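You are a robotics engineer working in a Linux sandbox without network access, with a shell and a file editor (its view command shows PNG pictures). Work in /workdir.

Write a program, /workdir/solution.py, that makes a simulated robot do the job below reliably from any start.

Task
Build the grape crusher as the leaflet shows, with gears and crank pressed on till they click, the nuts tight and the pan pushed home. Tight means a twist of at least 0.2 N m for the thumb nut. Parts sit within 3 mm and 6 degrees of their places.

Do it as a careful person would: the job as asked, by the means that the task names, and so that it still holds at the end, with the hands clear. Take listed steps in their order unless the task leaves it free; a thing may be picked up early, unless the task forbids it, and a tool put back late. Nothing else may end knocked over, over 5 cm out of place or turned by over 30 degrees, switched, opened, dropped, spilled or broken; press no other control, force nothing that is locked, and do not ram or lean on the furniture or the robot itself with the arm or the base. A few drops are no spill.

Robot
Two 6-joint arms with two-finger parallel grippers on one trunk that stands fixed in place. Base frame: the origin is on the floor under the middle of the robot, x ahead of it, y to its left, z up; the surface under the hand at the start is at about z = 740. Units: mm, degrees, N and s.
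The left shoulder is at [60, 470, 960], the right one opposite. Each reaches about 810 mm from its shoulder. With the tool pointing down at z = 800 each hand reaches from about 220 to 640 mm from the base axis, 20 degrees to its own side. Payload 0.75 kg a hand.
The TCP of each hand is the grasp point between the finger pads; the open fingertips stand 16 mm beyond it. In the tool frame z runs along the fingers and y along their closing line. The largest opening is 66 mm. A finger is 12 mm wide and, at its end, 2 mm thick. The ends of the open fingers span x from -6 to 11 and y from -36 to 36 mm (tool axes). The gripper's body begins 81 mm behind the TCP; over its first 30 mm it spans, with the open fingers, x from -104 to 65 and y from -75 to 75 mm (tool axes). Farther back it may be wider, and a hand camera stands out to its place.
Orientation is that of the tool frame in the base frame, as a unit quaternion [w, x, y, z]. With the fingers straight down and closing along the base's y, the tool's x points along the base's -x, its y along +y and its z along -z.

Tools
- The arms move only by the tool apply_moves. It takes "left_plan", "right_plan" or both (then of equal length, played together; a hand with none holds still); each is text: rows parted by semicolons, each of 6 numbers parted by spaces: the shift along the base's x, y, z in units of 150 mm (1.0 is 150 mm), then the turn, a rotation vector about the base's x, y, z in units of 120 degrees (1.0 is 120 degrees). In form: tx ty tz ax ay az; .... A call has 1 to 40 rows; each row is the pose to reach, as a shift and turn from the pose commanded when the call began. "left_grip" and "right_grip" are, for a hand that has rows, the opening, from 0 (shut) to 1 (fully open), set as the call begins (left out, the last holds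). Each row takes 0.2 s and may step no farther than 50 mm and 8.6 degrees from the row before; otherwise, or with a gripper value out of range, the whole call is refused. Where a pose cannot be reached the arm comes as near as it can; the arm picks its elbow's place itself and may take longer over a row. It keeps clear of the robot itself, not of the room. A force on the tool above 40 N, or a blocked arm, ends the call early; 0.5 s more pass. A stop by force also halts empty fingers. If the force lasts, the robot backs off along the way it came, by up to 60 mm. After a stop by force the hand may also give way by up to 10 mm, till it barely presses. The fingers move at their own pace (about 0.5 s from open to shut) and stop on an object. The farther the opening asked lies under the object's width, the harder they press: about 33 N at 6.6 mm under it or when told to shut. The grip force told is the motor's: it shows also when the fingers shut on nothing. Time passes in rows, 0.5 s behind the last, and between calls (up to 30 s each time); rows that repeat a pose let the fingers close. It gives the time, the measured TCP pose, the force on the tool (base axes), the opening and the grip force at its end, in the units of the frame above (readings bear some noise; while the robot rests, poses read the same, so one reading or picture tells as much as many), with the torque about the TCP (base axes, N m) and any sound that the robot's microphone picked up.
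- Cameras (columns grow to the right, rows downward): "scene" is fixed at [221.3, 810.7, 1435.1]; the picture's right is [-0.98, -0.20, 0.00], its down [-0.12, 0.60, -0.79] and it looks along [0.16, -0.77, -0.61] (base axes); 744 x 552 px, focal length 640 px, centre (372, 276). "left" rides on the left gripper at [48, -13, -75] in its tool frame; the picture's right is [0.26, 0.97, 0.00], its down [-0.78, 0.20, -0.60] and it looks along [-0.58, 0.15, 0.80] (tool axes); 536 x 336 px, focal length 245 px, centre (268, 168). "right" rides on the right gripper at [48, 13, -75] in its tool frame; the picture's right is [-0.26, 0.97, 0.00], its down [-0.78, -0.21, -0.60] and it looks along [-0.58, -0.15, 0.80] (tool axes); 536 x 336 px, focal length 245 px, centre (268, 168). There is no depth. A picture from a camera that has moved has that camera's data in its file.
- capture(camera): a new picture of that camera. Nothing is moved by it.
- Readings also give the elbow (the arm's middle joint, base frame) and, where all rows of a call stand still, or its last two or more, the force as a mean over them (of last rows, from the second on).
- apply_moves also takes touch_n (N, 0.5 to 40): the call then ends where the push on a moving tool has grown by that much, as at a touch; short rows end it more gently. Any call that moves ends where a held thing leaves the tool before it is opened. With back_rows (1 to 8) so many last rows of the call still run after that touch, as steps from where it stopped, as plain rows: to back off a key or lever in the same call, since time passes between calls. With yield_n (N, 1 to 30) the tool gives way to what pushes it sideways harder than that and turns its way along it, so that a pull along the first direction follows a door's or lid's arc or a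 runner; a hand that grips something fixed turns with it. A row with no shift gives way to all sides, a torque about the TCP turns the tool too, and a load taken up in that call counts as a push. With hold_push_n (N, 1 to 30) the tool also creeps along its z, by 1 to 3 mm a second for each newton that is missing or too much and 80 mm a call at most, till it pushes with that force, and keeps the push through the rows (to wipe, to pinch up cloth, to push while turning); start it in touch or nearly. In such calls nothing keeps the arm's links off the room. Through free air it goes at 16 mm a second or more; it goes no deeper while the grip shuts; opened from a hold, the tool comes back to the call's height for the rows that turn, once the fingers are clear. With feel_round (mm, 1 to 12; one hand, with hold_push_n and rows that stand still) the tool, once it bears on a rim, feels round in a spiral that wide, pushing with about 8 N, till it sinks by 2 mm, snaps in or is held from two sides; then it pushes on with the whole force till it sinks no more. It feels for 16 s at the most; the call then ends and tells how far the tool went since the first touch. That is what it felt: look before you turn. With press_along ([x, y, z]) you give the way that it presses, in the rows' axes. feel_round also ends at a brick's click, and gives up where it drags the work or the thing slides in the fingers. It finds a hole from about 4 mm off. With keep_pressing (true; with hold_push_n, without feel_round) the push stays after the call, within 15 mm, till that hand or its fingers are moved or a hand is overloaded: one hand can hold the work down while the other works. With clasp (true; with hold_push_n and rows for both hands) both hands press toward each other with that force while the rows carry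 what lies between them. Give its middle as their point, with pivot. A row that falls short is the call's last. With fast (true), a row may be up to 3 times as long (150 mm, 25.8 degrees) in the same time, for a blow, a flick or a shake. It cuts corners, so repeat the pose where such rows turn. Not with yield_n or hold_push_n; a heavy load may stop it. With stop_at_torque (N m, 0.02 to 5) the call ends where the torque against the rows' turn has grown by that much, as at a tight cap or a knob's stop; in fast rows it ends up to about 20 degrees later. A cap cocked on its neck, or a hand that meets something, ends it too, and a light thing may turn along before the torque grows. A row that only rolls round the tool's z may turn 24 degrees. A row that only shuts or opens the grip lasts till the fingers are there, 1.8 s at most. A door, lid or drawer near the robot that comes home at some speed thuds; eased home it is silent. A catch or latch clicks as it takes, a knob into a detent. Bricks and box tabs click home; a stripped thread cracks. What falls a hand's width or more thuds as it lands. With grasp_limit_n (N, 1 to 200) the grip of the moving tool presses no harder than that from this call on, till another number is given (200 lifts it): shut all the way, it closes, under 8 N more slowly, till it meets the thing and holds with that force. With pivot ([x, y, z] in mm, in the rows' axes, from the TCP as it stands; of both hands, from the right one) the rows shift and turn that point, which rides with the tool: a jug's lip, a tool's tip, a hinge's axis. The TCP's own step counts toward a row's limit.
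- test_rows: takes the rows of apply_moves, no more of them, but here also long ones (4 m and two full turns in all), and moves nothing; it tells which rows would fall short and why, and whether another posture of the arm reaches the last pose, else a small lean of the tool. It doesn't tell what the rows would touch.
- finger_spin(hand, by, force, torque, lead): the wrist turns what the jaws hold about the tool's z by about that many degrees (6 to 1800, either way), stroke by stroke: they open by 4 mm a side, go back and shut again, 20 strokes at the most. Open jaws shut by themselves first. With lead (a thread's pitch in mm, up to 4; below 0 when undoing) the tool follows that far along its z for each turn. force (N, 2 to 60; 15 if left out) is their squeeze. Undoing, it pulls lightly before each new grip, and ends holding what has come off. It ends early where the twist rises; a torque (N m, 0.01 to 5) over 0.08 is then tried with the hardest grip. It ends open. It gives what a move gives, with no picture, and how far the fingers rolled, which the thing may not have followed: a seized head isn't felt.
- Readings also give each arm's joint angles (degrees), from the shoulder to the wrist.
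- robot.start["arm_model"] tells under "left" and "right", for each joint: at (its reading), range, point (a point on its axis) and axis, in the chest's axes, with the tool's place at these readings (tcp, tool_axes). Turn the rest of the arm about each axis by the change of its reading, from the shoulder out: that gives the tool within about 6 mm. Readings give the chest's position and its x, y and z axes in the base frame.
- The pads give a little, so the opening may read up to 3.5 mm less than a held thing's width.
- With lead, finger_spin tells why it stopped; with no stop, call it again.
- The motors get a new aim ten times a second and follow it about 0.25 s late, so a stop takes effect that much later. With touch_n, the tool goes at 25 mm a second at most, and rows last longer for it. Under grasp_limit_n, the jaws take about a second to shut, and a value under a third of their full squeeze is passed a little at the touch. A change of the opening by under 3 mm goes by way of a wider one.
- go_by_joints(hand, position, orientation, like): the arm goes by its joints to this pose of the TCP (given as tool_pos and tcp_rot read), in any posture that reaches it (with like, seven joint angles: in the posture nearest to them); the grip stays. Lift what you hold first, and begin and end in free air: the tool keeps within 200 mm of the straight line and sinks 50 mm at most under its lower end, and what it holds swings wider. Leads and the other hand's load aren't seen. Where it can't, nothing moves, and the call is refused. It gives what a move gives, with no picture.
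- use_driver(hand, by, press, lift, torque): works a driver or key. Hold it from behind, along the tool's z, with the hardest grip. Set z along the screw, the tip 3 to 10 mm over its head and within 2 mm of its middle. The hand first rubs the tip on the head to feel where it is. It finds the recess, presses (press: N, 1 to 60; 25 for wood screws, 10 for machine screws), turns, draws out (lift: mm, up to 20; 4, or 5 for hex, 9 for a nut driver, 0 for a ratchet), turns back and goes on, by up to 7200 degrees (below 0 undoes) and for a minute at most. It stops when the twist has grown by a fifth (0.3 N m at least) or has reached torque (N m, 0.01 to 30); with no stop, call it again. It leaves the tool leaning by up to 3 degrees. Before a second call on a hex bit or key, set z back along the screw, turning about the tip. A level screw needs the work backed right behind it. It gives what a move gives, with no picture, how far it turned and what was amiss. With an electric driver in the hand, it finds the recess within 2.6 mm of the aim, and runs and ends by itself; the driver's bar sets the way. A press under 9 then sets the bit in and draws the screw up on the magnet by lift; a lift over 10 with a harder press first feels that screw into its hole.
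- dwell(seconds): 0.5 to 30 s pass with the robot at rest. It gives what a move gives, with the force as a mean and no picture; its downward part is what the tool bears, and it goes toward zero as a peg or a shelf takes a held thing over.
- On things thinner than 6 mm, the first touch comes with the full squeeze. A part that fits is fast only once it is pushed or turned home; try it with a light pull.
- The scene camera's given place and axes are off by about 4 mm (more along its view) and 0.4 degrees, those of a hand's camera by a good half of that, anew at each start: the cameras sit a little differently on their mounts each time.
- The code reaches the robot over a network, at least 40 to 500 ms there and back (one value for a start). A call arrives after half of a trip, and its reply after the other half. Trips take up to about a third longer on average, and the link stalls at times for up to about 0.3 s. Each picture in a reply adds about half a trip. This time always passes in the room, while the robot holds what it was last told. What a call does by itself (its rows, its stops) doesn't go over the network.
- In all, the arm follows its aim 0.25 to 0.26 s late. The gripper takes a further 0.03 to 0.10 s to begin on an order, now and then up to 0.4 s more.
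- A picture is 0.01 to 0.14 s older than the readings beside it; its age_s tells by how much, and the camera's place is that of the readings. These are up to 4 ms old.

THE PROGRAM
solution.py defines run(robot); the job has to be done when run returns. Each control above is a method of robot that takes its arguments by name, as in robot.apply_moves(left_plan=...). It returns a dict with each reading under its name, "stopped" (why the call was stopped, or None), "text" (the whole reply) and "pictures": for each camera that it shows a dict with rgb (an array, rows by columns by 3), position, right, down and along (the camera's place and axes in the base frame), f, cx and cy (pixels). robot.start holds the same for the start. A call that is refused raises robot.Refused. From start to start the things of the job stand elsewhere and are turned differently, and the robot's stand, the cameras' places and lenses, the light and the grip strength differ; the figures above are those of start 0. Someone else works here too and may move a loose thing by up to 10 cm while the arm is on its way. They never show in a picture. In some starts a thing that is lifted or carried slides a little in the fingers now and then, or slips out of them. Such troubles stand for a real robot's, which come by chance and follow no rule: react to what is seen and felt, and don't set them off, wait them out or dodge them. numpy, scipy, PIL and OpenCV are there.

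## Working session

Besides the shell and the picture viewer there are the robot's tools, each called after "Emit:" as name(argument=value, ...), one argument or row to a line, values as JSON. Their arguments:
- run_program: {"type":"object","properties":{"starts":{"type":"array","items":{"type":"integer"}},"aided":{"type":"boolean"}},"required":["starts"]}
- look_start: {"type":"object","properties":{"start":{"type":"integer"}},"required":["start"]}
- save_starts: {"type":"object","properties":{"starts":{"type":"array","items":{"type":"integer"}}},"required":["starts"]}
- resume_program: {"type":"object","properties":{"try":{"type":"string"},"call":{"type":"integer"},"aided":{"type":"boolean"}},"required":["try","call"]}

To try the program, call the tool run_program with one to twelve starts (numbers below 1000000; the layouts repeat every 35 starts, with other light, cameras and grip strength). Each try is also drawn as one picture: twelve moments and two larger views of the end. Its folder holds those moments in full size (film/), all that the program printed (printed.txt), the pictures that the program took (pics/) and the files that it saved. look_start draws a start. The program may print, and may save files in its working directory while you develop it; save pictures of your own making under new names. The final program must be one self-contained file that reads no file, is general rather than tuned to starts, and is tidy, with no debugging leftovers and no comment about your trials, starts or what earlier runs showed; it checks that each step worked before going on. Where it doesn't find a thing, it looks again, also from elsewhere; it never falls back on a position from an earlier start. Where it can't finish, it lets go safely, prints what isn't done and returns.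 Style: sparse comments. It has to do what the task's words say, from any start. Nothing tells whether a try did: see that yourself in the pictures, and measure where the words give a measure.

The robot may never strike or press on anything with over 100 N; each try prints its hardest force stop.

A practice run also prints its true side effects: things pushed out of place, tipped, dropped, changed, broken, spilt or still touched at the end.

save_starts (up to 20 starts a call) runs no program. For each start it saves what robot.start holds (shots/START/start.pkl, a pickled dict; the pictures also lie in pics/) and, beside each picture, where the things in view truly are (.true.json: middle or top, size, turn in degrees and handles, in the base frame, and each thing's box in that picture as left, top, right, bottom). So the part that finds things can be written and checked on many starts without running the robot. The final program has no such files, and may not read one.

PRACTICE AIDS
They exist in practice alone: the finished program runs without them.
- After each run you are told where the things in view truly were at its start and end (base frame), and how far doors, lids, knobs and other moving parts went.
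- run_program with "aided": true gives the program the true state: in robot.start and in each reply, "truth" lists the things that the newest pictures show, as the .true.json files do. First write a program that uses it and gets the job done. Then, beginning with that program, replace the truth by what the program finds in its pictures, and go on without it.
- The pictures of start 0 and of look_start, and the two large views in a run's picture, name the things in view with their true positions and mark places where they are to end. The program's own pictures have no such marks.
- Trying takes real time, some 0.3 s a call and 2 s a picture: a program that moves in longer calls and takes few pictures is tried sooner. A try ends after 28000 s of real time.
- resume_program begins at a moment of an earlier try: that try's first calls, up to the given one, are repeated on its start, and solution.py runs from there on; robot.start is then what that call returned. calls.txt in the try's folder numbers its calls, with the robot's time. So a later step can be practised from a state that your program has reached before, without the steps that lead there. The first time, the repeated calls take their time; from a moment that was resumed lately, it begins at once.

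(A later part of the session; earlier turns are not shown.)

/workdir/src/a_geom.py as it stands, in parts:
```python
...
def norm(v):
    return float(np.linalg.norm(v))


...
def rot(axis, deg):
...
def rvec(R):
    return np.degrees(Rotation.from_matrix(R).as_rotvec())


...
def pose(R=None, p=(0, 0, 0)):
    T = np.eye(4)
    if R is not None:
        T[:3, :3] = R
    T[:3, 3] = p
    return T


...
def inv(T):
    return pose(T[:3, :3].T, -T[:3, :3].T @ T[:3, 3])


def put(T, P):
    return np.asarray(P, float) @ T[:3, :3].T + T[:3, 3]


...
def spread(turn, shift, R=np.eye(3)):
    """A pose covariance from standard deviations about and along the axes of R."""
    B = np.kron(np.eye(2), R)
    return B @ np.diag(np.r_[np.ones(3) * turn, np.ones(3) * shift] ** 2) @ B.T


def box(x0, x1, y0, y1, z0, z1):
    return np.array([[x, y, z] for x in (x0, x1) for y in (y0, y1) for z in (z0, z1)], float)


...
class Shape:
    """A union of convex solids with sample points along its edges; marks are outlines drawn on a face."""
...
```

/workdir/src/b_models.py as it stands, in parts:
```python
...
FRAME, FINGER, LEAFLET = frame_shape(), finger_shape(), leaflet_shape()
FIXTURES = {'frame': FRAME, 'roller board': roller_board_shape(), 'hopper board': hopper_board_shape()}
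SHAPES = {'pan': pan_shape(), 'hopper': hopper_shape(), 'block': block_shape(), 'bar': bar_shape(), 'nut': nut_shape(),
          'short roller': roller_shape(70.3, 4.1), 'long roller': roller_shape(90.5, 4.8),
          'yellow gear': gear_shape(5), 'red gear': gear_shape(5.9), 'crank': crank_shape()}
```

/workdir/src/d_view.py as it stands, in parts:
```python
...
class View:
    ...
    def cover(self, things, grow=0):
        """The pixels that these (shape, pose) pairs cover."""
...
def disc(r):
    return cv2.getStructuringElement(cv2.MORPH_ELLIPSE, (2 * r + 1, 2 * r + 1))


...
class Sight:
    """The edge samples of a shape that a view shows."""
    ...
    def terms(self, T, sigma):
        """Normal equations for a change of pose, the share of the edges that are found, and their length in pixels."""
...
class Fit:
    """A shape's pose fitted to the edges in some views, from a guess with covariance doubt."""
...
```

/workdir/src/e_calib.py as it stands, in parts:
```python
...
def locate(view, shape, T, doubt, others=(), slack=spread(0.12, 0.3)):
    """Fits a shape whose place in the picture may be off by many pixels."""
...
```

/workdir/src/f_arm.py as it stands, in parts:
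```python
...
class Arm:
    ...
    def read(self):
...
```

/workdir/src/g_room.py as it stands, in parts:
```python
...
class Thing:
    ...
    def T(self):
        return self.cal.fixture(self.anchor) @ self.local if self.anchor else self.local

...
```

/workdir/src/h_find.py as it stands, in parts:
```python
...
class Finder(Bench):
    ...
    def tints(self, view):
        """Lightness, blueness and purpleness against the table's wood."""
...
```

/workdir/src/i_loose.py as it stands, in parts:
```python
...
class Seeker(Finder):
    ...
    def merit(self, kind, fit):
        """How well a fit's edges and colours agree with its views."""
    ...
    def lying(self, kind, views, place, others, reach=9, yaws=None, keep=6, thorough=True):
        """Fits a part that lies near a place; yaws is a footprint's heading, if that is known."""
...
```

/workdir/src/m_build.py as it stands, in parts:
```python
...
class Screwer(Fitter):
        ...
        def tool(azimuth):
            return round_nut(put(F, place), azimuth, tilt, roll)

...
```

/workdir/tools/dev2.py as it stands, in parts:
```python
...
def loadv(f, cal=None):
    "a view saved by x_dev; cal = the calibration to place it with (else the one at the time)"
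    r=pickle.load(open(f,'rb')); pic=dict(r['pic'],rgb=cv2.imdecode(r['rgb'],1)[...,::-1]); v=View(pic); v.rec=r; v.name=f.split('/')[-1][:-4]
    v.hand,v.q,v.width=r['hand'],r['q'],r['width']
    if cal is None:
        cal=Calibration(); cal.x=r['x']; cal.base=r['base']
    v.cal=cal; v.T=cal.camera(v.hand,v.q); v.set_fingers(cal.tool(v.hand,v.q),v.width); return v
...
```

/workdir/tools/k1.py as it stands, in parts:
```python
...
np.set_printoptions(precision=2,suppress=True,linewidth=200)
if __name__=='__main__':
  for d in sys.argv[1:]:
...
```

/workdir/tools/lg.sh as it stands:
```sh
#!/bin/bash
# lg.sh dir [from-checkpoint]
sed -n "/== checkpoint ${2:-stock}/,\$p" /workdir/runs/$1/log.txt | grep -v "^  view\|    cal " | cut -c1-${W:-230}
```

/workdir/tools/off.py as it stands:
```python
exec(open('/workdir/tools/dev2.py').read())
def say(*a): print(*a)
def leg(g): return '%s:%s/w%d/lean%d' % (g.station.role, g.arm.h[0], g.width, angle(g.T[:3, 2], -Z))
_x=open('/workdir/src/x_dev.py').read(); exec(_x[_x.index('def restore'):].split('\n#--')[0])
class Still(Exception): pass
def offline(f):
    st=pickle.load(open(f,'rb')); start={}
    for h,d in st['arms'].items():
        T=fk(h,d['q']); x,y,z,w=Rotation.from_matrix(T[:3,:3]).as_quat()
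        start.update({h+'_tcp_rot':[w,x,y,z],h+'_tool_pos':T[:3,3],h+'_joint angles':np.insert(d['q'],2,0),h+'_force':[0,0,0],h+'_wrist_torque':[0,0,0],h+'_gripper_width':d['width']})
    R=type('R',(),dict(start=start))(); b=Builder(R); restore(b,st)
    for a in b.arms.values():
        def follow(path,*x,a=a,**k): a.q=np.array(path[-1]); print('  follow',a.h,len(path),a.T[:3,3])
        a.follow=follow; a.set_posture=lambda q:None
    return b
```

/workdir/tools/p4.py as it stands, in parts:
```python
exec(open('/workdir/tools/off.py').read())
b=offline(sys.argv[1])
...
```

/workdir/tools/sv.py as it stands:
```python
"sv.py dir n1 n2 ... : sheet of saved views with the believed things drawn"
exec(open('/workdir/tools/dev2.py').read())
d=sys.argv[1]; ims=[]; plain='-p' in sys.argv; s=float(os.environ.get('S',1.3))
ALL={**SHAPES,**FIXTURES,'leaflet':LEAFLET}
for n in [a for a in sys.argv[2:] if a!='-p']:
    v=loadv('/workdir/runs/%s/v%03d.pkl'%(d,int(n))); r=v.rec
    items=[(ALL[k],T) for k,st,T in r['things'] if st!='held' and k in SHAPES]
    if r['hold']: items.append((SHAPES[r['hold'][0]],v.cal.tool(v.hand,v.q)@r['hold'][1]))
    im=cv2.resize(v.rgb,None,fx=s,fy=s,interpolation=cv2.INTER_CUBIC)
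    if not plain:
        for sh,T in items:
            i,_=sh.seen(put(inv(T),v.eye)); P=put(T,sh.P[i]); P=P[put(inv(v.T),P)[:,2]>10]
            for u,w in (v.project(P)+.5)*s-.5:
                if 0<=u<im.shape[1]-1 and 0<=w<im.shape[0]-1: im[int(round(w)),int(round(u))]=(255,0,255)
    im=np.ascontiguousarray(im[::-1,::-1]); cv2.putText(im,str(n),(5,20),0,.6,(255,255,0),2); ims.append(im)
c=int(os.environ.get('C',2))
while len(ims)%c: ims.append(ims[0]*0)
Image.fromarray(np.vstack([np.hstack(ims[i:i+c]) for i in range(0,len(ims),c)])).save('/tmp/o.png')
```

```bash
cd /workdir && grep -v "^  view\|    cal " runs/035_start9/log.txt | cut -c1-210 | head -120
```

```text
  best_plan red gear loose [ 508.41 -395.21  795.3 ] 5.62 [('start:r/w45/l24', 'goal:r/w45/l57')] 
  close_on red gear width 44.50 of 45.40 miss [ 1.28 -0.07 -0.15] 
  best_plan red gear held [ 508.11 -395.06  794.31] 4.83 [('start:r/w45/l24', 'goal:r/w45/l56')] 
    peck from [  0.35   0.     0.05 -10.08  -0.44  -0.26] aside [ 0.  0. -0.]
    peck to [-8.19 -0.09 -0.23] left 8.19 seen [-0.76  0.54 -0.35 -8.52 -0.11  0.01] [-1.8 -2.6 -0.6] T[-96, -21, 102] y-91 t90
    peck from [-0.16  0.31 -0.49 -8.38  0.36  0.45] aside [-0.   0.2  0.4]
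    peck to [-7.01  1.17  0.94] left 7.01 seen [-0.36  0.12 -0.21 -7.04  1.07  0.96] [-4.8 -3.7  1. ] T[-95, -20, 103] y-90 t90
    peck from [ 0.42 -0.04 -0.03 -7.66  0.49 -0.14] aside [-0.   0.   0.4]
    peck to [-5.47  0.91  0.17] left 5.47 seen [-0.82  0.93  0.04 -5.74  0.78  0.31] [-1.8 -1.8 -3.2] T[-93, -20, 102] y-92 t89
    peck from [ 0.47  0.18 -0.23 -9.28  0.21 -0.08] aside [-0.  -0.4  0.4]
    peck to [-9.33  0.39 -0.02] left 9.33 seen [ 0.45  0.14  0.17 -9.15  0.41 -0.11] [0.6 0.5 0. ] T[-97, -21, 101] y-90 t90
    peck from [-0.14 -0.17  0.05 -8.51 -0.83  0.17] aside [-0.  -0.6  0.4]
    peck to [-6.54  1.02  1.41] left 6.54 seen [-1.39  0.59 -0.29 -6.55  1.09  1.61] [-1.5 -1.1 -3.5] T[-94, -20, 103] y-91 t90
    peck from [-0.07  0.16 -0.13 -7.15 -0.68  0.02] aside [-0.  -0.6  0.4]
    peck to [-6.93  1.94  1.71] left 6.93 seen [-0.61  0.79  0.24 -6.83  1.82  1.67] [-3.6 -1.6 -2.6] T[-94, -19, 103] y-91 t89
    peck from [-0.27  0.45 -0.22 -7.34 -0.26  0.6 ] aside [-0.  -0.6  0.4]
    peck to [ 1.91 -0.06 -1.01] left -1.91 seen [-0.18 -0.25 -0.48  2.11  0.01 -0.72] [-4.4 -2.8  2.2] T[-86, -21, 101] y-90 t90
    slide 0 19.81 [-0.9 -0.4  1.2] T[-85, -21, 101] y-90 t90
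    slide 7 0.13 [-11.   -8.5   5.9] T[-65, -20, 100] y-90 t90
  TEXT 532 heard: snap
    push 5 [ 7.4   0.84 -0.16  0.6   1.99 -0.74] [-15.3  -5.6   9.1] 1
    found red gear 0.83 611 [ 0.31 -0.53 -0.22 -0.34  0.53  0.32]
== checkpoint red call 536 t 996.80
  inspect ('hopper',) [591.99 362.53 752.12] -> hopper [592.56 363.21 750.47] [-0.    0.01  1.  ] 0.75 0.83 
  best_plan hopper loose [592.56 363.21 750.47] 0.23 [('start:l/w1/l31', 'goal:l/w1/l30')] 
  close_on hopper width 2.10 of 1.70 miss [ 0.89 -0.14  0.27] 
  best_plan hopper held [592.22 363.5  752.38] 0.12 [('start:l/w1/l31', 'goal:l/w1/l30')] 
    peck from [ 0.52  0.85  0.01  0.02  0.37 15.67] aside [-0.  0. -0.]
    peck to [ 1.07  0.39 13.51] left 13.51 seen [-0.18  1.15  0.25  0.71  0.18 12.64] [1.9 0.1 5.1] T[2, -1, 165] y-90 t1
    peck from [ 0.18  0.1  -0.25 -0.47 -0.22 14.58] aside [-0.2  0.  -0. ]
    peck to [ 0.57 -0.65 13.86] left 13.86 seen [-0.42 -0.09 -0.59  0.57 -1.37 14.35] [-8.6  8.7  3.9] T[1, -2, 167] y-91 t0
    peck from [ 0.39  0.4  -0.27  0.23  0.56 14.27] aside [-0.2  0.2 -0. ]
    peck to [-0.66  0.14 -1.01] left -1.01 seen [ 0.34 -0.39 -0.08 -0.84 -0.75 -2.  ] [0.5 1.  0.4] T[0, -1, 151] y-90 t1
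    found hopper 0.72 1393 [-0.25  0.35  0.28 -0.48 -0.63  0.98]
== checkpoint hopper call 579 t 1069.50
  inspect ('nut',) [ 305.87 -188.64  748.45] -> nut [ 306.01 -187.7   746.78] [ 0.02 -0.    1.  ] 0.71 0.86 
  best_plan nut loose [ 306.01 -187.7   746.78] 0.02 [('start:r/w25/l8', 'goal:r/w25/l8')] 
  close_on nut width 23.30 of 25.80 miss [-0.36  0.24 -0.43] 
  best_plan nut held [ 305.84 -187.77  746.19] 0.01 [('start:r/w25/l7', 'goal:r/w25/l8')] 
    peck from [-0.6   0.55  0.25  0.12  0.36 10.94] aside [-0.  0. -0.]
    peck to [-0.99 -0.38 -1.44] left -1.44 seen [ 0.06 -0.22 -0.13 -1.41 -1.25 -1.91] [ 7.1  5.8 -1.1] T[-50, -80, 142] y-126 t0
    stroke right 120 12 24 0
    found nut 0.81 295 [ 1.72  0.56 -0.61 -0.12 -1.09  6.08]
    turn 0 139.88 w 23.50 by 107.46 tip [ 4.08 -1.2  -1.93] [ 0.5 -1.7  7.7] [ 0.17 -0.16  0.09]  T[-50, -80, 142] y125 t0
    turn 107 139.88 w 23.70 by 108.00 tip [ 2.06 -1.5  -3.17] [-2.6 -4.8  9.1] [0.1  0.05 0.09]  T[-50, -80, 141] y34 t0
    turn 215 139.88 w 23.20 by 107.46 tip [ 3.43 -1.27 -5.29] [-0.2 -3.   7.9] [ 0.01 -0.07  0.07]  T[-50, -80, 141] y-55 t0
    found nut 0.77 297 [ 1.59  0.61  1.09 -0.01 -1.32  5.71]
    turn 322 139.51 w 23.40 by 108.00 tip [ 2.21 -1.36 -1.19] [-2.7 -4.7  4.8] [-0.03  0.02  0.09]  T[-50, -80, 141] y-147 t0
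    turn 430 139.51 w 23.30 by 108.00 tip [ 2.19 -1.74 -1.78] [-3.7 -6.1  3.8] [0.1  0.04 0.08]  T[-50, -80, 141] y123 t0
    turn 538 139.51 w 25.00 by 108.00 tip [ 4.56 -0.94 -1.74] [-2.  -3.7  2.6] [ 0.17 -0.01  0.07]  T[-50, -80, 140] y17 t0
    found nut 0.75 294 [ 1.65  0.7   0.39 -0.07 -1.18  4.53]
    turn 646 138.33 w 23.30 by 108.00 tip [ 3.45 -1.11 -0.52] [-3.3 -4.8  3.1] [0.   0.05 0.08]  T[-50, -80, 140] y-99 t0
    turn 754 138.33 w 23.50 by 108.00 tip [ 1.61 -1.55 -2.73] [-4.1 -4.7  1.6] [ 0.05 -0.02  0.05]  T[-50, -80, 140] y169 t0
    turn 862 138.33 w 25.00 by 108.00 tip [ 3.8  -1.09 -0.57] [-0.4 -2.5  2.9] [ 0.12 -0.02  0.06]  T[-50, -80, 139] y63 t0
    found nut 0.71 294 [ 1.81  0.99  0.83 -0.15 -0.93  3.18]
    turn 970 136.98 w 23.70 by 107.46 tip [ 6.77 -0.98  1.21] [2.  0.2 2.1] [0.15 0.02 0.05]  T[-50, -80, 139] y-54 t0
    turn 1078 136.98 w 25.10 by 108.00 tip [ 4.5  -1.1  -1.17] [-1.7 -4.4  3.6] [-0.03  0.    0.08]  T[-50, -80, 139] y-162 t0
    turn 1186 136.98 w 23.40 by 108.00 tip [ 7.35 -0.64 -2.25] [ 1.8 -0.7  0.1] [ 0.24 -0.01  0.09]  T[-50, -80, 138] y81 t0
    found nut 0.77 296 [ 1.64  0.81  0.76 -0.28 -0.82  1.84]
    turn 1294 135.64 w 23.60 by 108.00 tip [ 2.64 -0.82 -0.91] [-2.5 -3.3  2.5] [0.2  0.02 0.09]  T[-50, -80, 138] y-11 t0
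    turn 1402 135.64 w 25.00 by 108.00 tip [ 3.62 -0.7  -1.23] [-1.8 -2.6  3.2] [0.15 0.03 0.1 ]  T[-50, -80, 138] y-118 t0
    turn 1510 135.64 w 23.40 by 108.00 tip [ 3.65 -0.68 -1.88] [-2.6 -3.3  2.1] [0.23 0.03 0.06]  T[-50, -80, 138] y125 t0
    frame [-0.13 -0.34 -0.37 -0.11 -1.22  1.93]
    frame [-0.13 -0.34 -0.37 -0.11 -1.22  1.93]
    found nut 0.77 293 [ 1.47  0.77  0.76 -0.29 -0.73  0.78]
    turn 1618 134.80 w 24.80 by 108.00 tip [ 3.43 -0.16 -0.81] [-3.  -4.4  2.8] [0.12 0.01 0.05]  T[-50, -80, 137] y20 t0
    turn 1726 134.80 w 24.30 by 108.00 tip [ 2.72 -0.47 -2.03] [-3.1 -5.1  1.7] [0.04 0.05 0.08]  T[-50, -80, 137] y-90 t0
    turn 1834 134.80 w 23.40 by 108.00 tip [ 4.35 -0.22 -1.53] [-1.3 -2.7  1.3] [ 0.28 -0.01  0.08]  T[-50, -80, 137] y168 t0
    found nut 0.73 293 [ 1.54  0.79  0.89 -0.01 -1.19  0.61]
    turn 1942 134.80 w 24.70 by 108.00 tip [ 3.81 -1.   -1.2 ] [-3.1 -4.5  4.5] [0.09 0.07 0.1 ]  T[-50, -80, 136] y61 t0
    turn 2050 134.80 w 23.70 by 108.00 tip [ 3.39 -1.15 -1.4 ] [-3.9 -5.4  1.1] [ 0.14 -0.14  0.07]  T[-50, -80, 136] y-54 t0
    turn 2158 134.80 w 23.30 by 107.46 tip [ 2.54 -1.21 -1.67] [-3.8 -4.3  3.3] [-0.14  0.03  0.22]  T[-50, -80, 136] y-144 t0
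    frame [-0.15 -0.32 -0.38 -0.09 -1.42  1.79]
    frame [-0.15 -0.32 -0.38 -0.09 -1.42  1.79]
    found nut 0.75 299 [ 1.33  0.16  0.96 -0.1  -1.02 -0.52]
  STOP apply_moves stopped in row 15 (right hand): the torque grew by the amount asked; the commanded pose is now the measured one
    turn 2265 134.80 w 24.10 by 75.44 tip [-0.52 -2.45 -2.62] [-1.7 -2.3  2.6] [ 0.03 -0.08 -0.02] stopped in row 15 (right hand): the torque grew by the amoun T[-50, -80, 136] y-149 t0
    found nut 0.77 285 [ 1.53  1.06  0.67  0.12 -1.46  1.24]
  STOP apply_moves stopped in row 21 (right hand): the held thing left the tool; the commanded pose is now the measured one
    turn 2341 135.04 w 0.20 by 104.20 tip [-14.9   -1.86  -8.11] [ 0.8  2.1 -0.6] [ 0.07 -0.03  0.01] stopped in row 21 (right hand): the held thing left the tool T[-49, -80, 136] y-149 t0
    turn 2445 135.04 w 17.60 by 105.83 tip [-8.59 -5.1  -7.77] [-12.3 -11.5   3.6] [-0.09 -0.06 -0.01]  T[-49, -80, 136] y-153 t0
    turn 2551 135.04 w 20.20 by 105.29 tip [-8.38 -5.   -2.28] [-13.6 -14.1   6.7] [0.11 0.02 0.19]  T[-49, -80, 136] y-153 t0
    found nut 0.76 299 [ 1.11  0.34 -0.84 -0.13 -0.57  1.62]
  STOP apply_moves stopped in row 14 (right hand): the held thing left the tool; the commanded pose is now the measured one
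    turn 2656 135.42 w 0.00 by 70.55 tip [ -5.63 -16.33  -8.28] [-0.7 -0.7 -0.4] [ 0.02 -0.04  0.  ] stopped in row 14 (right hand): the held thing left the tool T[-50, -80, 136] y-153 t0
  STOP apply_moves stopped in row 16 (right hand): the held thing left the tool; the commanded pose is now the measured one
    turn 2727 135.42 w 0.00 by 78.69 tip [-12.53  -9.89  -8.92] [ 1.  -0.1  1. ] [-0.05  0.07 -0.03] stopped in row 16 (right hand): the held thing left the tool T[-49, -81, 136] y-153 t0
  STOP apply_moves stopped in row 13 (right hand): the held thing left the tool; the commanded pose is now the measured one
    turn 2805 135.42 w 0.00 by 66.75 tip [ -4.55 -16.58  -6.54] [-0.6 -0.2 -0.4] [ 0.04 -0.04 -0.05] stopped in row 13 (right hand): the held thing left the tool T[-49, -80, 136] y-153 t0
  STOP apply_moves stopped in row 14 (right hand): the held thing left the tool; the commanded pose is now the measured one
    turn 2872 135.42 w 0.00 by 73.27 tip [ -7.46 -13.44  -8.14] [-1.7 -1.5  0.7] [ 0.01 -0.03  0.01] stopped in row 14 (right hand): the held thing left the tool T[-49, -81, 136] y-153 t0
    turn 2945 135.42 w 19.90 by 105.29 tip [-8.03 -4.26 -0.93] [-14.2 -13.7   6.2] [0.08 0.03 0.18]  T[-49, -80, 136] y-154 t0
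    frame [-0.08 -0.47 -0.01  1.61 -1.44  2.15]
    frame [-0.08 -0.47 -0.01  1.61 -1.44  2.15]
    found nut 0.70 296 [ 1.63  0.71 -0.71  0.27 -1.19 -0.41]
  STOP apply_moves stopped in row 13 (right hand): the held thing left the tool; the commanded pose is now the measured one
    turn 3051 134.80 w 0.20 by 67.84 tip [ -6.53 -16.04  -8.06] [-0.5 -0.4 -0.3] [ 0.   -0.03  0.  ] stopped in row 13 (right hand): the held thing left the tool T[-49, -80, 136] y-154 t0
  STOP apply_moves stopped in row 14 (right hand): the held thing left the tool; the commanded pose is now the measured one
    turn 3118 134.80 w 0.10 by 73.81 tip [ -5.83 -16.67  -6.93] [-0.5 -0.3  0.2] [ 0.03 -0.03 -0.05] stopped in row 14 (right hand): the held thing left the tool T[-50, -81, 136] y-154 t0
  STOP apply_moves stopped in row 14 (right hand): the held thing left the tool; the commanded pose is now the measured one
    turn 3192 134.80 w 0.00 by 69.47 tip [ -6.09 -16.15  -7.65] [-0.9 -0.5 -0.1] [ 0.03 -0.09 -0.04] stopped in row 14 (right hand): the held thing left the tool T[-50, -81, 136] y-154 t0
  STOP apply_moves stopped in row 14 (right hand): the held thing left the tool; the commanded pose is now the measured one
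    turn 3262 134.80 w 0.20 by 71.64 tip [ -7.41 -16.29  -8.54] [-2.3 -1.5  0.2] [ 0.02 -0.04 -0.04] stopped in row 14 (right hand): the held thing left the tool T[-50, -81, 136] y-154 t0
  STOP apply_moves stopped in row 14 (right hand): the held thing left the tool; the commanded pose is now the measured one
    turn 3333 134.80 w 0.20 by 70.01 tip [ -3.67 -17.56  -6.11] [ 0.3 -1.   0.1] [ 0.01 -0.05 -0.07] stopped in row 14 (right hand): the held thing left the tool T[-50, -80, 136] y-154 t0
    frame [-0.13 -0.39 -0.25  1.5  -0.7   1.58]
    frame [-0.13 -0.39 -0.25  1.5  -0.7   1.58]
    found nut 0.74 291 [ 1.42  0.25 -1.06  0.36 -1.49  0.04]
  STOP apply_moves stopped in row 15 (right hand): the held thing left the tool; the commanded pose is now the measured one
    turn 3403 134.80 w 0.10 by 74.35 tip [-10.71 -12.54  -8.43] [-1.3 -1.5  0.7] [ 0.02 -0.04 -0.08] stopped in row 15 (right hand): the held thing left the tool T[-49, -81, 136] y-155 t0
  STOP apply_moves stopped in row 14 (right hand): the held thing left the tool; the commanded pose is now the measured one
    turn 3478 134.80 w 0.00 by 73.27 tip [ -6.1  -15.91  -7.77] [-0.5 -0.9  0.6] [ 0.02 -0.06 -0.05] stopped in row 14 (right hand): the held thing left the tool T[-49, -81, 136] y-155 t0
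  STOP apply_moves stopped in row 20 (right hand): the held thing left the tool; the commanded pose is now the measured one
    turn 3551 134.80 w 0.00 by 101.49 tip [-14.42   0.14 -10.15] [ 1.1  3.1 -0.8] [ 0.05 -0.02 -0.02] stopped in row 20 (right hand): the held thing left the tool T[-49, -81, 136] y-155 t0
  STOP apply_moves stopped in row 15 (right hand): the held thing left the tool; the commanded pose is now the measured one
    turn 3653 134.80 w 0.10 by 78.69 tip [-11.77 -10.28  -7.54] [0.  0.6 0.4] [-0.04  0.02 -0.03] stopped in row 15 (right hand): the held thing left the tool T[-49, -81, 136] y-155 t0
    frame [-0.   -0.05 -0.87  2.44  0.75 -1.53]
    frame [-0.   -0.05 -0.87  2.44  0.75 -1.53]
    found nut 0.70 305 [ 1.64  0.37 -1.04  1.07 -2.63  2.28]
    turn 3731 136.08 w 21.50 by 105.83 tip [-6.68 -5.76 -1.95] [-13.5 -13.6   5.8] [0.12 0.06 0.15]  T[-49, -81, 136] y-155 t0
```

```bash
cd /workdir && W=190 tools/lg.sh 036_start2 | head -40; grep -v "^  view\|    cal " runs/036_start28/log.txt | cut -c1-170; grep -c view runs/036_start28/log.txt
```

```text
== checkpoint stock call 48 t 103.50
  inspect ('block',) [302.81 -16.66 747.8 ] -> block [302.62 -16.5  747.86] [-0. -0.  1.] 0.64 0.81 
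  best_plan block loose [302.62 -16.5  747.86] 0.12 [('start:l/w18/l0', 'table:l/w18/l0')] 
  close_on block width 17.00 of 18 miss [-0.03  1.29 -1.93] 
  best_plan block held [302.26 -16.64 748.04] 0.49 [('start:l/w18/l0', 'table:l/w18/l0')] 
  set_down done t 133.10 
  inspect ('pan',) [366.89 348.73 769.95] -> pan [367.23 348.13 770.96] [-0.01  0.01  1.  ] 0.72 0.83 
  best_plan pan loose [367.23 348.13 770.96] 1.74 [('start:l/w2/l0', 'goal:l/w2/l1')] 
  STOP apply_moves stopped in row 3 (left hand): the force on the tool passed its limit at 42 N (the readings are from after the stop); the commanded pose is now the mea
  close_on pan width 0.00 of 2 miss [ 1.29 -0.14  7.75] 
  ! see_hold fails, width 0.00
TROUBLE pan a pan has gone astray
  regain done t 154.70 
  inspect ('pan',) [366.78 272.09 770.44] -> pan [366.4  273.69 770.83] [0.01 0.   1.  ] 0.76 0.85 
  best_plan pan loose [366.4  273.69 770.83] 1.60 [('start:l/w2/l9', 'goal:l/w2/l10')] 
  close_on pan width 2.50 of 2 miss [ 0.74 -0.28  0.16] 
  best_plan pan held [366.3  273.87 770.91] 0.91 [('start:l/w2/l8', 'goal:l/w2/l9')] 
    peck from [  0.42   0.12   0.12 -50.09   0.25   0.08] aside [ 0.  0. -0.]
    peck to [ 1.53 -0.55 -1.36] left -1.53 seen [ 0.03  0.14  0.15  0.94 -0.29 -0.68] [-4.1  6.5 -0.1] T[-70, -3, 34] y-89 t2
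    poke plan left 1.57 [ 0.77  0.   -0.64] [-79.6   0.   31. ]
    poke left [-80.    -3.45  30.19] [-8.5  7.   2.7] 0.41
    found pan 0.61 554 [ 0.46 -2.38 -0.27  0.32  0.75  1.54]
== checkpoint pan call 129 t 217.80
  inspect ('block',) [272.52 122.89 756.39] -> block [272.39 122.91 756.77] [ 0.31 -0.55  0.78] 0.70 0.85 
  best_plan block loose [272.39 122.91 756.77] 1.20 [('start:r/w18/l17', 'goal:r/w18/l36')] 
  close_on block width 17.50 of 18 miss [-0.85 -0.18  1.34] 
  best_plan block held [272.45 122.95 756.87] 0.72 [('start:r/w18/l17', 'goal:r/w18/l36')] 
    peck from [-0.8   1.07 -0.31 -0.14  0.55 25.75] aside [-0.  0. -0.]
    peck to [ 0.02  0.32 16.96] left 16.96 seen [ 1.42 -0.36  0.25 -0.01  0.58 16.62] [-6.2 -5.3  4.2] T[50, 19, 115] y-89 t1
    found block 0.88 265 [ 0.04 -0.73  0.43 -0.02 -0.52  0.44]
== checkpoint block1 call 159 t 261.20
RSS 363 cpu 37.05
  inspect ('bar',) [ 477.2  -375.38  745.89] -> 
  inspect ('bar',) [ 697.7  -200.05  745.9 ] -> bar [ 665.93 -243.92  745.88] [-0.01  0.01  1.  ] 0.51 0.72 
  inspect ('bar',) [ 623.22 -306.14  747.64] -> 
  inspect ('bar',) [ 617.03 -305.78  760.76] -> 
  inspect ('bar',) [ 390.27 -377.39  747.86] -> 
  inspect ('bar',) [ 477.39 -373.52  751.38] -> 
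  inspect ('bar',) [ 550.   -373.38  748.92] -> 
  inspect ('bar',) [ 476.07 -380.42  752.  ] -> 
  inspect ('bar',) [ 477.8  -374.84  747.3 ] -> bar [ 477.72 -374.42  747.68] [ 0.05 -0.    1.  ] 0.42 0.63 
== checkpoint stock call 147 t 306.00
RSS 484 cpu 50.23
68
```

```bash
cd /workdir && grep -n "view\|inspect\|best_plan\|STOP" runs/036_start2/log.txt | sed -n '22,36p' | cut -c1-100;  grep "view\|inspect" runs/036_start28/log.txt | tail -12 | cut -c1-100; S=1.5 python tools/sv.py 036_start28 65 66 67 61; cp /tmp/o.png /tmp/o2.png
```

```text
50:  view 20 left t 97.30 call 45
54:  view 21 left t 103.50 call 48
55:  inspect ('nut', 'block') [273.92 126.21 760.42] -> block [272.52 122.89 756.39] [ 0.31 -0.57  0
57:  view 22 left t 108.50 call 50
58:  view 23 left t 113.00 call 52
61:  inspect ('block',) [302.81 -16.66 747.8 ] -> block [302.62 -16.5  747.86] [-0. -0.  1.] 0.64 0.
62:  best_plan block loose [302.62 -16.5  747.86] 0.12 [('start:l/w18/l0', 'table:l/w18/l0')] 
63:  view 24 left t 116.90 call 54
67:  view 25 left t 123.90 call 61
68:  best_plan block held [302.26 -16.64 748.04] 0.49 [('start:l/w18/l0', 'table:l/w18/l0')] 
69:  view 26 left t 128.00 call 63
70:  view 27 left t 133.10 call 68
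73:  view 28 left t 136.00 call 70
74:  view 29 left t 139.70 call 72
76:  inspect ('pan',) [366.89 348.73 769.95] -> pan [367.23 348.13 770.96] [-0.01  0.01  1.  ] 0.72 
  view 57 right t 255.60 call 124
  view 58 right t 258.10 call 126
  view 59 right t 261.30 call 128
  view 60 left t 270.70 call 131
  view 61 left t 273.20 call 133
  view 62 left t 276.50 call 135
  view 63 left t 280.20 call 137
  view 64 left t 287.20 call 140
  view 65 right t 295.60 call 143
  view 66 right t 300.00 call 145
  view 67 right t 306.00 call 147
  inspect ('bar',) [ 477.8  -374.84  747.3 ] -> bar [ 477.72 -374.42  747.68] [ 0.05 -0.    1.  ] 0.
```

View /tmp/o2.png

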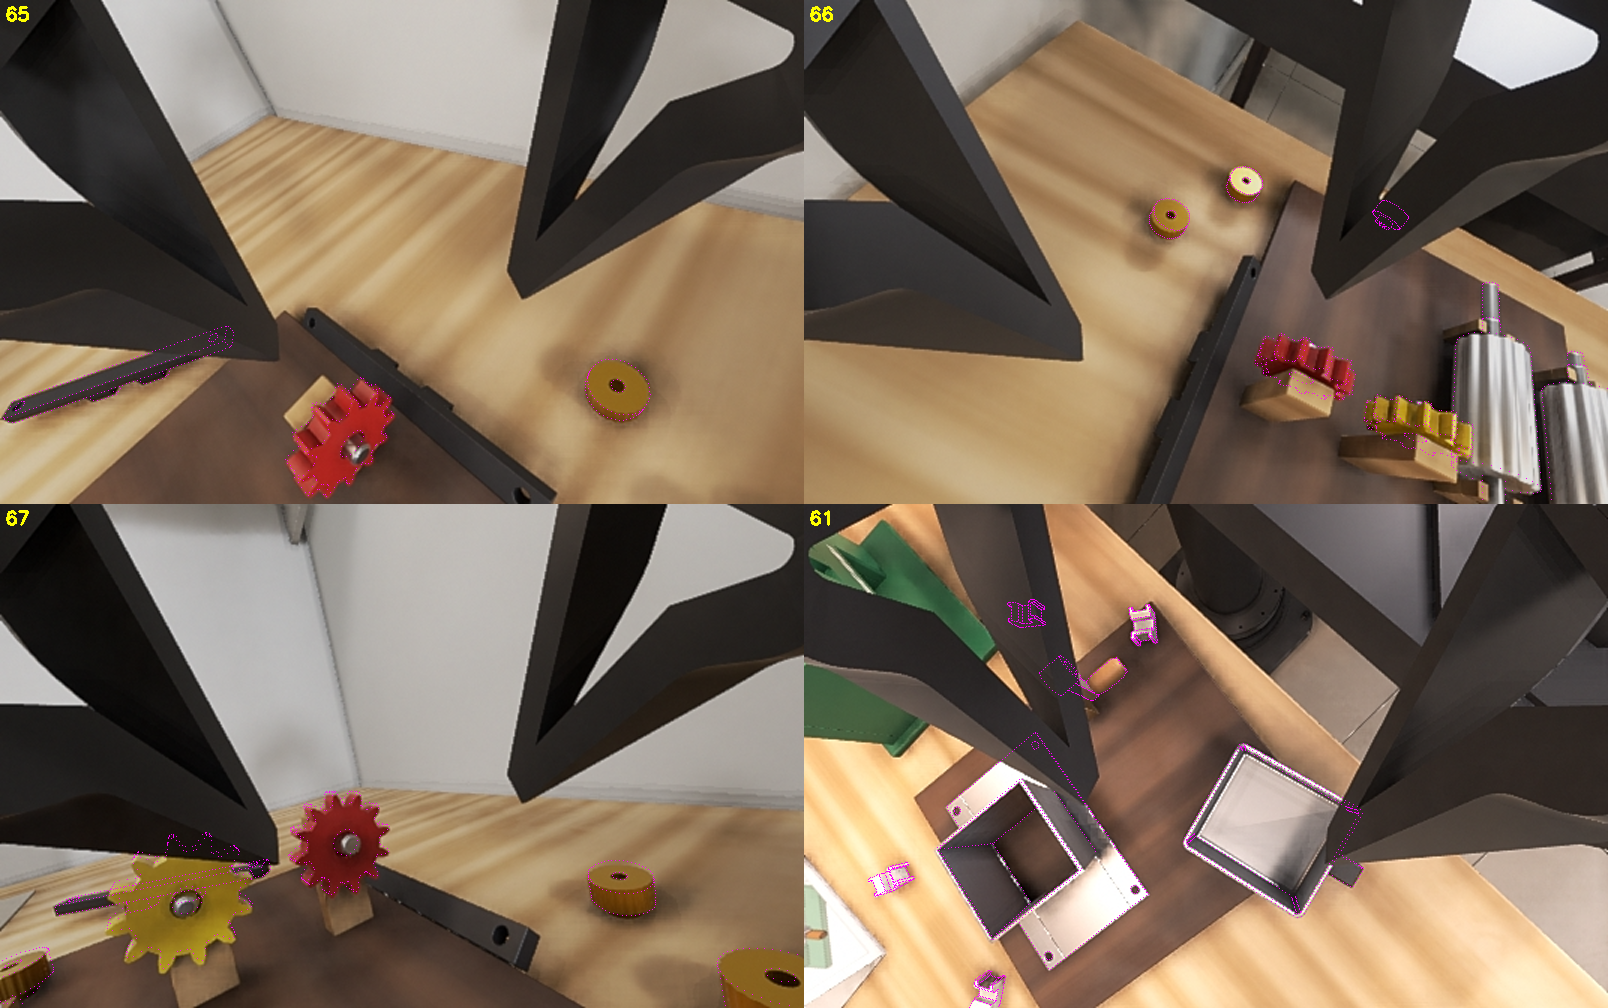

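```bash
cd /workdir && sed -n '/^def loadv/,/^def [a-z]*(/p' tools/dev2.py | head -20; cat > /tmp/d8.py <<'E'
exec(open('/workdir/tools/off.py').read())
import re
def views_before(d, pat):
    out=[]; seen=[]
    for l in open(d+'/log.txt'):
        m=re.match(r'  view (\d+)',l)
        if m: seen.append(int(m.group(1)))
        if re.search(pat,l): out.append((list(seen),l))
    return out
def bench(d,v):
    b=offline(d+'/ck_stock.pkl'); b.cal.x=v.rec['x']; return b
ALL={**SHAPES,**FIXTURES,'leaflet':LEAFLET}
if __name__=='__main__':
  for d in sorted(glob.glob('/workdir/runs/03[346]_start*')):
    if not os.path.exists(d+'/ck_stock.pkl'): continue
    for seen,l in views_before(d,r"inspect \('pan',\)")[:2]:
        vs=[loadv(d+'/v%03d.pkl'%n) for n in seen[-2:]]; b=bench(d,vs[-1])
        others=[(ALL[k],T) for k,st,T in vs[-1].rec['things'] if k!='pan' and st!='held']
        P=[T for k,st,T in vs[-1].rec['things'] if k=='pan']
        if not P: continue
        fit=b.lying('pan',vs,put(P[0],SHAPES['pan'].mid),others,24)
        res=[]
        for a in (0,90,180,270):
            f=Fit(SHAPES['pan'],vs,fit.T@pose(rot(Z,a)),spread(2,3),others=others); res.append(b.merit('pan',f))
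            hs=Shape([box(-73.6,-49.8,-8,8,-7,7)],3); 
            res.append(max(Sight(v,hs,f.T,others+[(Shape(SHAPES['pan'].solids[2:],9),f.T)]).share for v in vs))
        tr=[t for t in vs[-1].rec['truth'] or [] if 'pan' in t['name']]
        print(d[-11:], round(rvec(fit.T[:3,:3])[2]), tr and tr[0]['yaw']+90, np.round(res[::2],2), np.round(res[1::2],1))
E
python /tmp/d8.py
```

```text
def loadv(f, cal=None):
    "a view saved by x_dev; cal = the calibration to place it with (else the one at the time)"
    r=pickle.load(open(f,'rb')); pic=dict(r['pic'],rgb=cv2.imdecode(r['rgb'],1)[...,::-1]); v=View(pic); v.rec=r; v.name=f.split('/')[-1][:-4]
    v.hand,v.q,v.width=r['hand'],r['q'],r['width']
    if cal is None:
        cal=Calibration(); cal.x=r['x']; cal.base=r['base']
    v.cal=cal; v.T=cal.camera(v.hand,v.q); v.set_fingers(cal.tool(v.hand,v.q),v.width); return v
def loadcal(d):
/033_start0 171 171.0 [0.76 0.07 0.64 0.03] [0.5 0.2 1.  1. ]
033_start14 2 1.0 [0.78 0.09 0.75 0.13] [1.  1.  0.4 0.3]
033_start17 -146 215.0 [0.78 0.05 0.76 0.08] [1.  1.  0.3 0.4]
/033_start9 86 87.0 [0.72 0.08 0.65 0.03] [0.6 0.3 0.7 0.8]
/034_start0 171 171.0 [0.77 0.07 0.73 0.08] [0.5 1.  0.6 1. ]
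/034_start1 153 152.0 [0.64 0.15 0.58 0.19] [0.6 1.  1.  0.2]
034_start13 70 71.0 [0.71 0.2  0.63 0.16] [1.  0.4 0.6 1. ]
034_start14 1 1.0 [0.78 0.22 0.72 0.21] [1.  0.8 0.4 0.4]
034_start17 34 215.0 [0.76 0.15 0.76 0.12] [0.3 0.4 1.  1. ]
034_start17 -145 215.0 [0.7  0.05 0.6  0.05] [0.5 0.6 0.9 0.6]
/034_start2 64 64.0 [0.72 0.08 0.7  0.06] [0.8 0.3 0.5 1. ]
/034_start2 64 64.0 [ 0.68 -0.05  0.62 -0.04] [1.  0.6 1.  1. ]
034_start32 -179 181.0 [ 0.7  -0.04  0.63 -0.01] [0.7 1.  0.9 0.3]
/034_start5 -169 191.0 [0.78 0.12 0.73 0.12] [0.4 1.  0.6 1. ]
/034_start7 43 43.0 [0.62 0.02 0.58 0.01] [1.  1.  0.4 1. ]
/034_start9 87 87.0 [0.72 0.09 0.68 0.06] [0.6 0.3 0.6 0.8]
/036_start2 64 64.0 [0.72 0.1  0.66 0.1 ] [0.8 0.5 0.6 0.6]
/036_start2 66 65.0 [0.76 0.1  0.68 0.08] [1.  0.3 0.6 0.6]
```

```bash
cd /workdir && cat > /tmp/d9.py <<'E'
__name__='x'; exec(open('/tmp/d8.py').read())
HS=Shape([box(-73.6,-51,-8,8,-7,7)],2); BODY=Shape([box(-49.8,49.8,-44.4,44.4,-21.6,21.6)],9)
for d in sorted(glob.glob('/workdir/runs/03[346]_start*')):
    if not os.path.exists(d+'/ck_stock.pkl'): continue
    for seen,l in views_before(d,r"inspect \('pan',\)")[:2]:
        vs=[loadv(d+'/v%03d.pkl'%n) for n in seen[-2:]]; b=bench(d,vs[-1])
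        others=[(ALL[k],T) for k,st,T in vs[-1].rec['things'] if k!='pan' and st!='held']
        P=[T for k,st,T in vs[-1].rec['things'] if k=='pan']
        if not P: continue
        fit=b.lying('pan',vs,put(P[0],SHAPES['pan'].mid),others,24)
        tr=[t for t in vs[-1].rec['truth'] or [] if 'pan' in t['name']]
        T=fit.T
        if abs((rvec(T[:3,:3])[2]-tr[0]['yaw']-90+180)%360-180)>90: T=T@pose(rot(Z,180))
        row=[]
        for a in (0,180):
            U=T@pose(rot(Z,a))
            for v in vs:
                s=Sight(v,HS,U,others+[(BODY,U)]); t=s.terms(U,1.4)
                m=v.cover([(HS,U)]); hid=v.cover([(BODY,U)]) if put(inv(U),v.eye)[0]>-50 else m&False
                m2=(cv2.erode(m.astype(np.uint8),disc(1))>0)&v.free&~hid
                li,bl,pu=b.tints(v)
                row.append('%.1f/%.2f/%5.2f/%5.2f'%(s.share,t[2],np.median(li[m2]) if m2.sum()>20 else np.nan,np.median(bl[m2]) if m2.sum()>20 else np.nan))
            row.append('|')
        print(d[-7:],*row)
E
python /tmp/d9.py
```

```text
_start0 0.5/0.86/-0.76/ 0.20 0.4/0.83/-0.78/ 0.16 | 1.0/0.32/-0.26/-0.08 1.0/0.02/-0.68/-0.19 |
start14 0.8/0.84/-0.84/ 0.22 1.0/0.87/-1.38/ 0.32 | 0.0/0.00/  nan/  nan 0.5/0.12/-0.81/-0.04 |
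start17 0.4/0.70/-0.78/ 0.16 1.0/0.79/-1.13/ 0.24 | 0.0/0.00/  nan/  nan 0.3/0.30/-0.71/-0.15 |
_start9 0.6/0.82/-0.85/ 0.18 0.4/0.73/-1.39/ 0.31 | 0.6/0.10/-0.17/-0.07 0.7/0.05/-0.51/-0.11 |
_start0 0.4/0.82/-0.84/ 0.12 0.6/0.88/-0.69/ 0.16 | 0.0/0.00/  nan/  nan 0.6/0.09/-0.24/-0.09 |
_start1 0.3/0.32/-0.95/ 0.21 0.6/0.49/-1.38/ 0.32 | 1.0/0.09/-0.79/-0.05 0.5/0.29/-1.80/ 0.27 |
start13 1.0/0.85/-0.99/ 0.34 0.5/0.81/-0.93/ 0.31 | 0.0/0.00/  nan/  nan 0.7/0.23/-0.93/ 0.08 |
start14 1.0/0.85/-1.11/ 0.24 1.0/0.81/-1.47/ 0.34 | 0.3/0.15/-0.68/-0.05 0.5/0.16/-0.83/-0.05 |
start17 1.0/0.79/-1.08/ 0.24 0.4/0.70/-0.73/ 0.14 | 0.3/0.23/-0.70/-0.15 0.0/0.00/  nan/  nan |
start17 0.3/0.79/-0.38/ 0.29 0.4/0.62/-0.85/ 0.15 | 0.9/0.09/-1.20/-0.11 0.5/0.11/-1.00/-0.14 |
_start2 0.4/0.66/-1.29/ 0.46 0.8/0.67/-0.95/ 0.28 | 0.5/0.09/-0.90/-0.01 0.4/0.20/-0.21/-0.08 |
_start2 1.0/0.76/-1.03/ 0.42 0.4/0.67/-1.21/ 0.41 | 0.3/0.05/-0.13/-0.02 1.0/0.29/-1.17/ 0.03 |
start32 0.7/0.61/-1.18/ 0.28 0.4/0.71/-0.72/ 0.24 | 0.5/0.45/-0.20/-0.02 0.9/0.01/-0.34/-0.06 |
_start5 0.4/0.81/-0.77/ 0.21 0.4/0.92/-0.89/ 0.28 | 0.0/0.00/  nan/  nan 1.0/0.30/-0.27/ 0.01 |
_start7 1.0/0.74/-1.13/ 0.36 1.0/0.85/-0.67/ 0.43 | 0.4/0.06/-0.00/ 0.01 0.0/0.00/  nan/  nan |
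_start9 0.6/0.83/-0.80/ 0.19 0.4/0.74/-1.45/ 0.31 | 0.6/0.11/-0.14/-0.08 0.6/0.02/-0.46/-0.09 |
_start2 0.8/0.81/-1.06/ 0.38 0.4/0.55/-1.23/ 0.47 | 0.3/0.07/-0.14/-0.04 0.6/0.06/-0.69/ 0.01 |
_start2 0.5/0.77/-1.08/ 0.34 1.0/0.86/-1.08/ 0.40 | 0.6/0.06/-0.79/ 0.08 0.4/0.04/-0.81/ 0.12 |
```

```bash
cd /workdir && cat > /tmp/d10.py <<'E'
__name__='x'; exec(open('/tmp/d8.py').read())
from collections import defaultdict
R=defaultdict(list)
for d in sorted(glob.glob('/workdir/runs/03[3456]_start*')):
    ck=d+'/ck_stock.pkl' if os.path.exists(d+'/ck_stock.pkl') else '/workdir/runs/034_start9/ck_stock.pkl'
    b=offline(ck)
    for seen,l in views_before(d,r"^  close_on |! close_on"):
        kind=[k for k in SHAPES if k in l][0]
        v=loadv(d+'/v%03d.pkl'%seen[-1]); tool=v.cal.tool(v.hand,v.q)
        if v.rec['hold']: continue
        th=v.rec['things']; i=min((i for i,t in enumerate(th) if t[0]==kind),key=lambda i:norm(th[i][2][:3,3]-tool[:3,3]))
        others=[(ALL[k],T) for j,(k,st,T) in enumerate(th) if j!=i and st!='held']
        f=locate(v,SHAPES[kind],th[i][2],spread(1.5,1.5),others)
        b.merit(kind,f)
        R[kind].append('%.2f/%.2f/%d%s'%(f.support,f.colour,f.strain,'!' if '036_start2/' in d+'/' and kind=='pan' and not R['x'] and not R['x'].append(1) else ''))
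for k,v in R.items(): print(k,*sorted(v))
E
python /tmp/d10.py
```

```text
pan 0.56/0.58/0 0.63/0.59/1 0.64/0.60/1 0.64/0.60/2 0.65/0.59/1 0.66/0.51/0 0.66/0.69/2 0.69/0.57/0 0.72/0.47/1 0.72/0.66/1 0.73/0.51/1 0.76/0.71/0 0.77/0.70/1 0.78/0.44/2 0.78/0.84/0 0.79/0.71/5 0.79/0.77/0! 0.79/0.84/4 0.82/0.48/3 0.82/0.65/1 0.83/0.81/0 0.85/0.91/3 0.86/0.78/2
block 0.73/0.60/1 0.74/0.58/1 0.79/0.75/1 0.80/0.76/1 0.81/0.29/1 0.81/0.75/1 0.81/0.77/1 0.82/0.39/0 0.82/0.74/0 0.83/0.45/0 0.83/0.63/0 0.83/0.65/0 0.83/0.69/0 0.83/0.76/0 0.83/0.83/0 0.83/0.84/0 0.83/0.87/0 0.83/0.90/0 0.83/0.93/0 0.84/0.61/2 0.84/0.85/1 0.84/0.93/2 0.84/0.94/1 0.85/0.63/1 0.85/0.77/0 0.85/0.87/0 0.86/0.38/2 0.86/0.55/0 0.86/0.62/0 0.86/0.81/0 0.86/0.95/1 0.86/0.96/1 0.87/0.40/0 0.87/0.40/1 0.87/0.72/0 0.87/0.84/0 0.87/0.97/0 0.88/0.75/0 0.88/0.78/0 0.89/0.76/2 0.89/0.88/0 0.89/0.91/0 0.89/0.94/0
short roller 0.82/0.62/0 0.85/0.68/0 0.86/0.63/0
long roller 0.84/0.63/0 0.84/0.63/0 0.84/0.65/0
bar 0.84/0.63/13 0.84/0.74/4 0.86/0.87/9 0.86/0.89/3 0.87/0.54/0 0.88/0.90/1
yellow gear 0.83/0.92/0
red gear 0.79/0.73/0 0.83/0.77/0
hopper 0.77/0.51/1
nut 0.86/0.88/0
x 1
```

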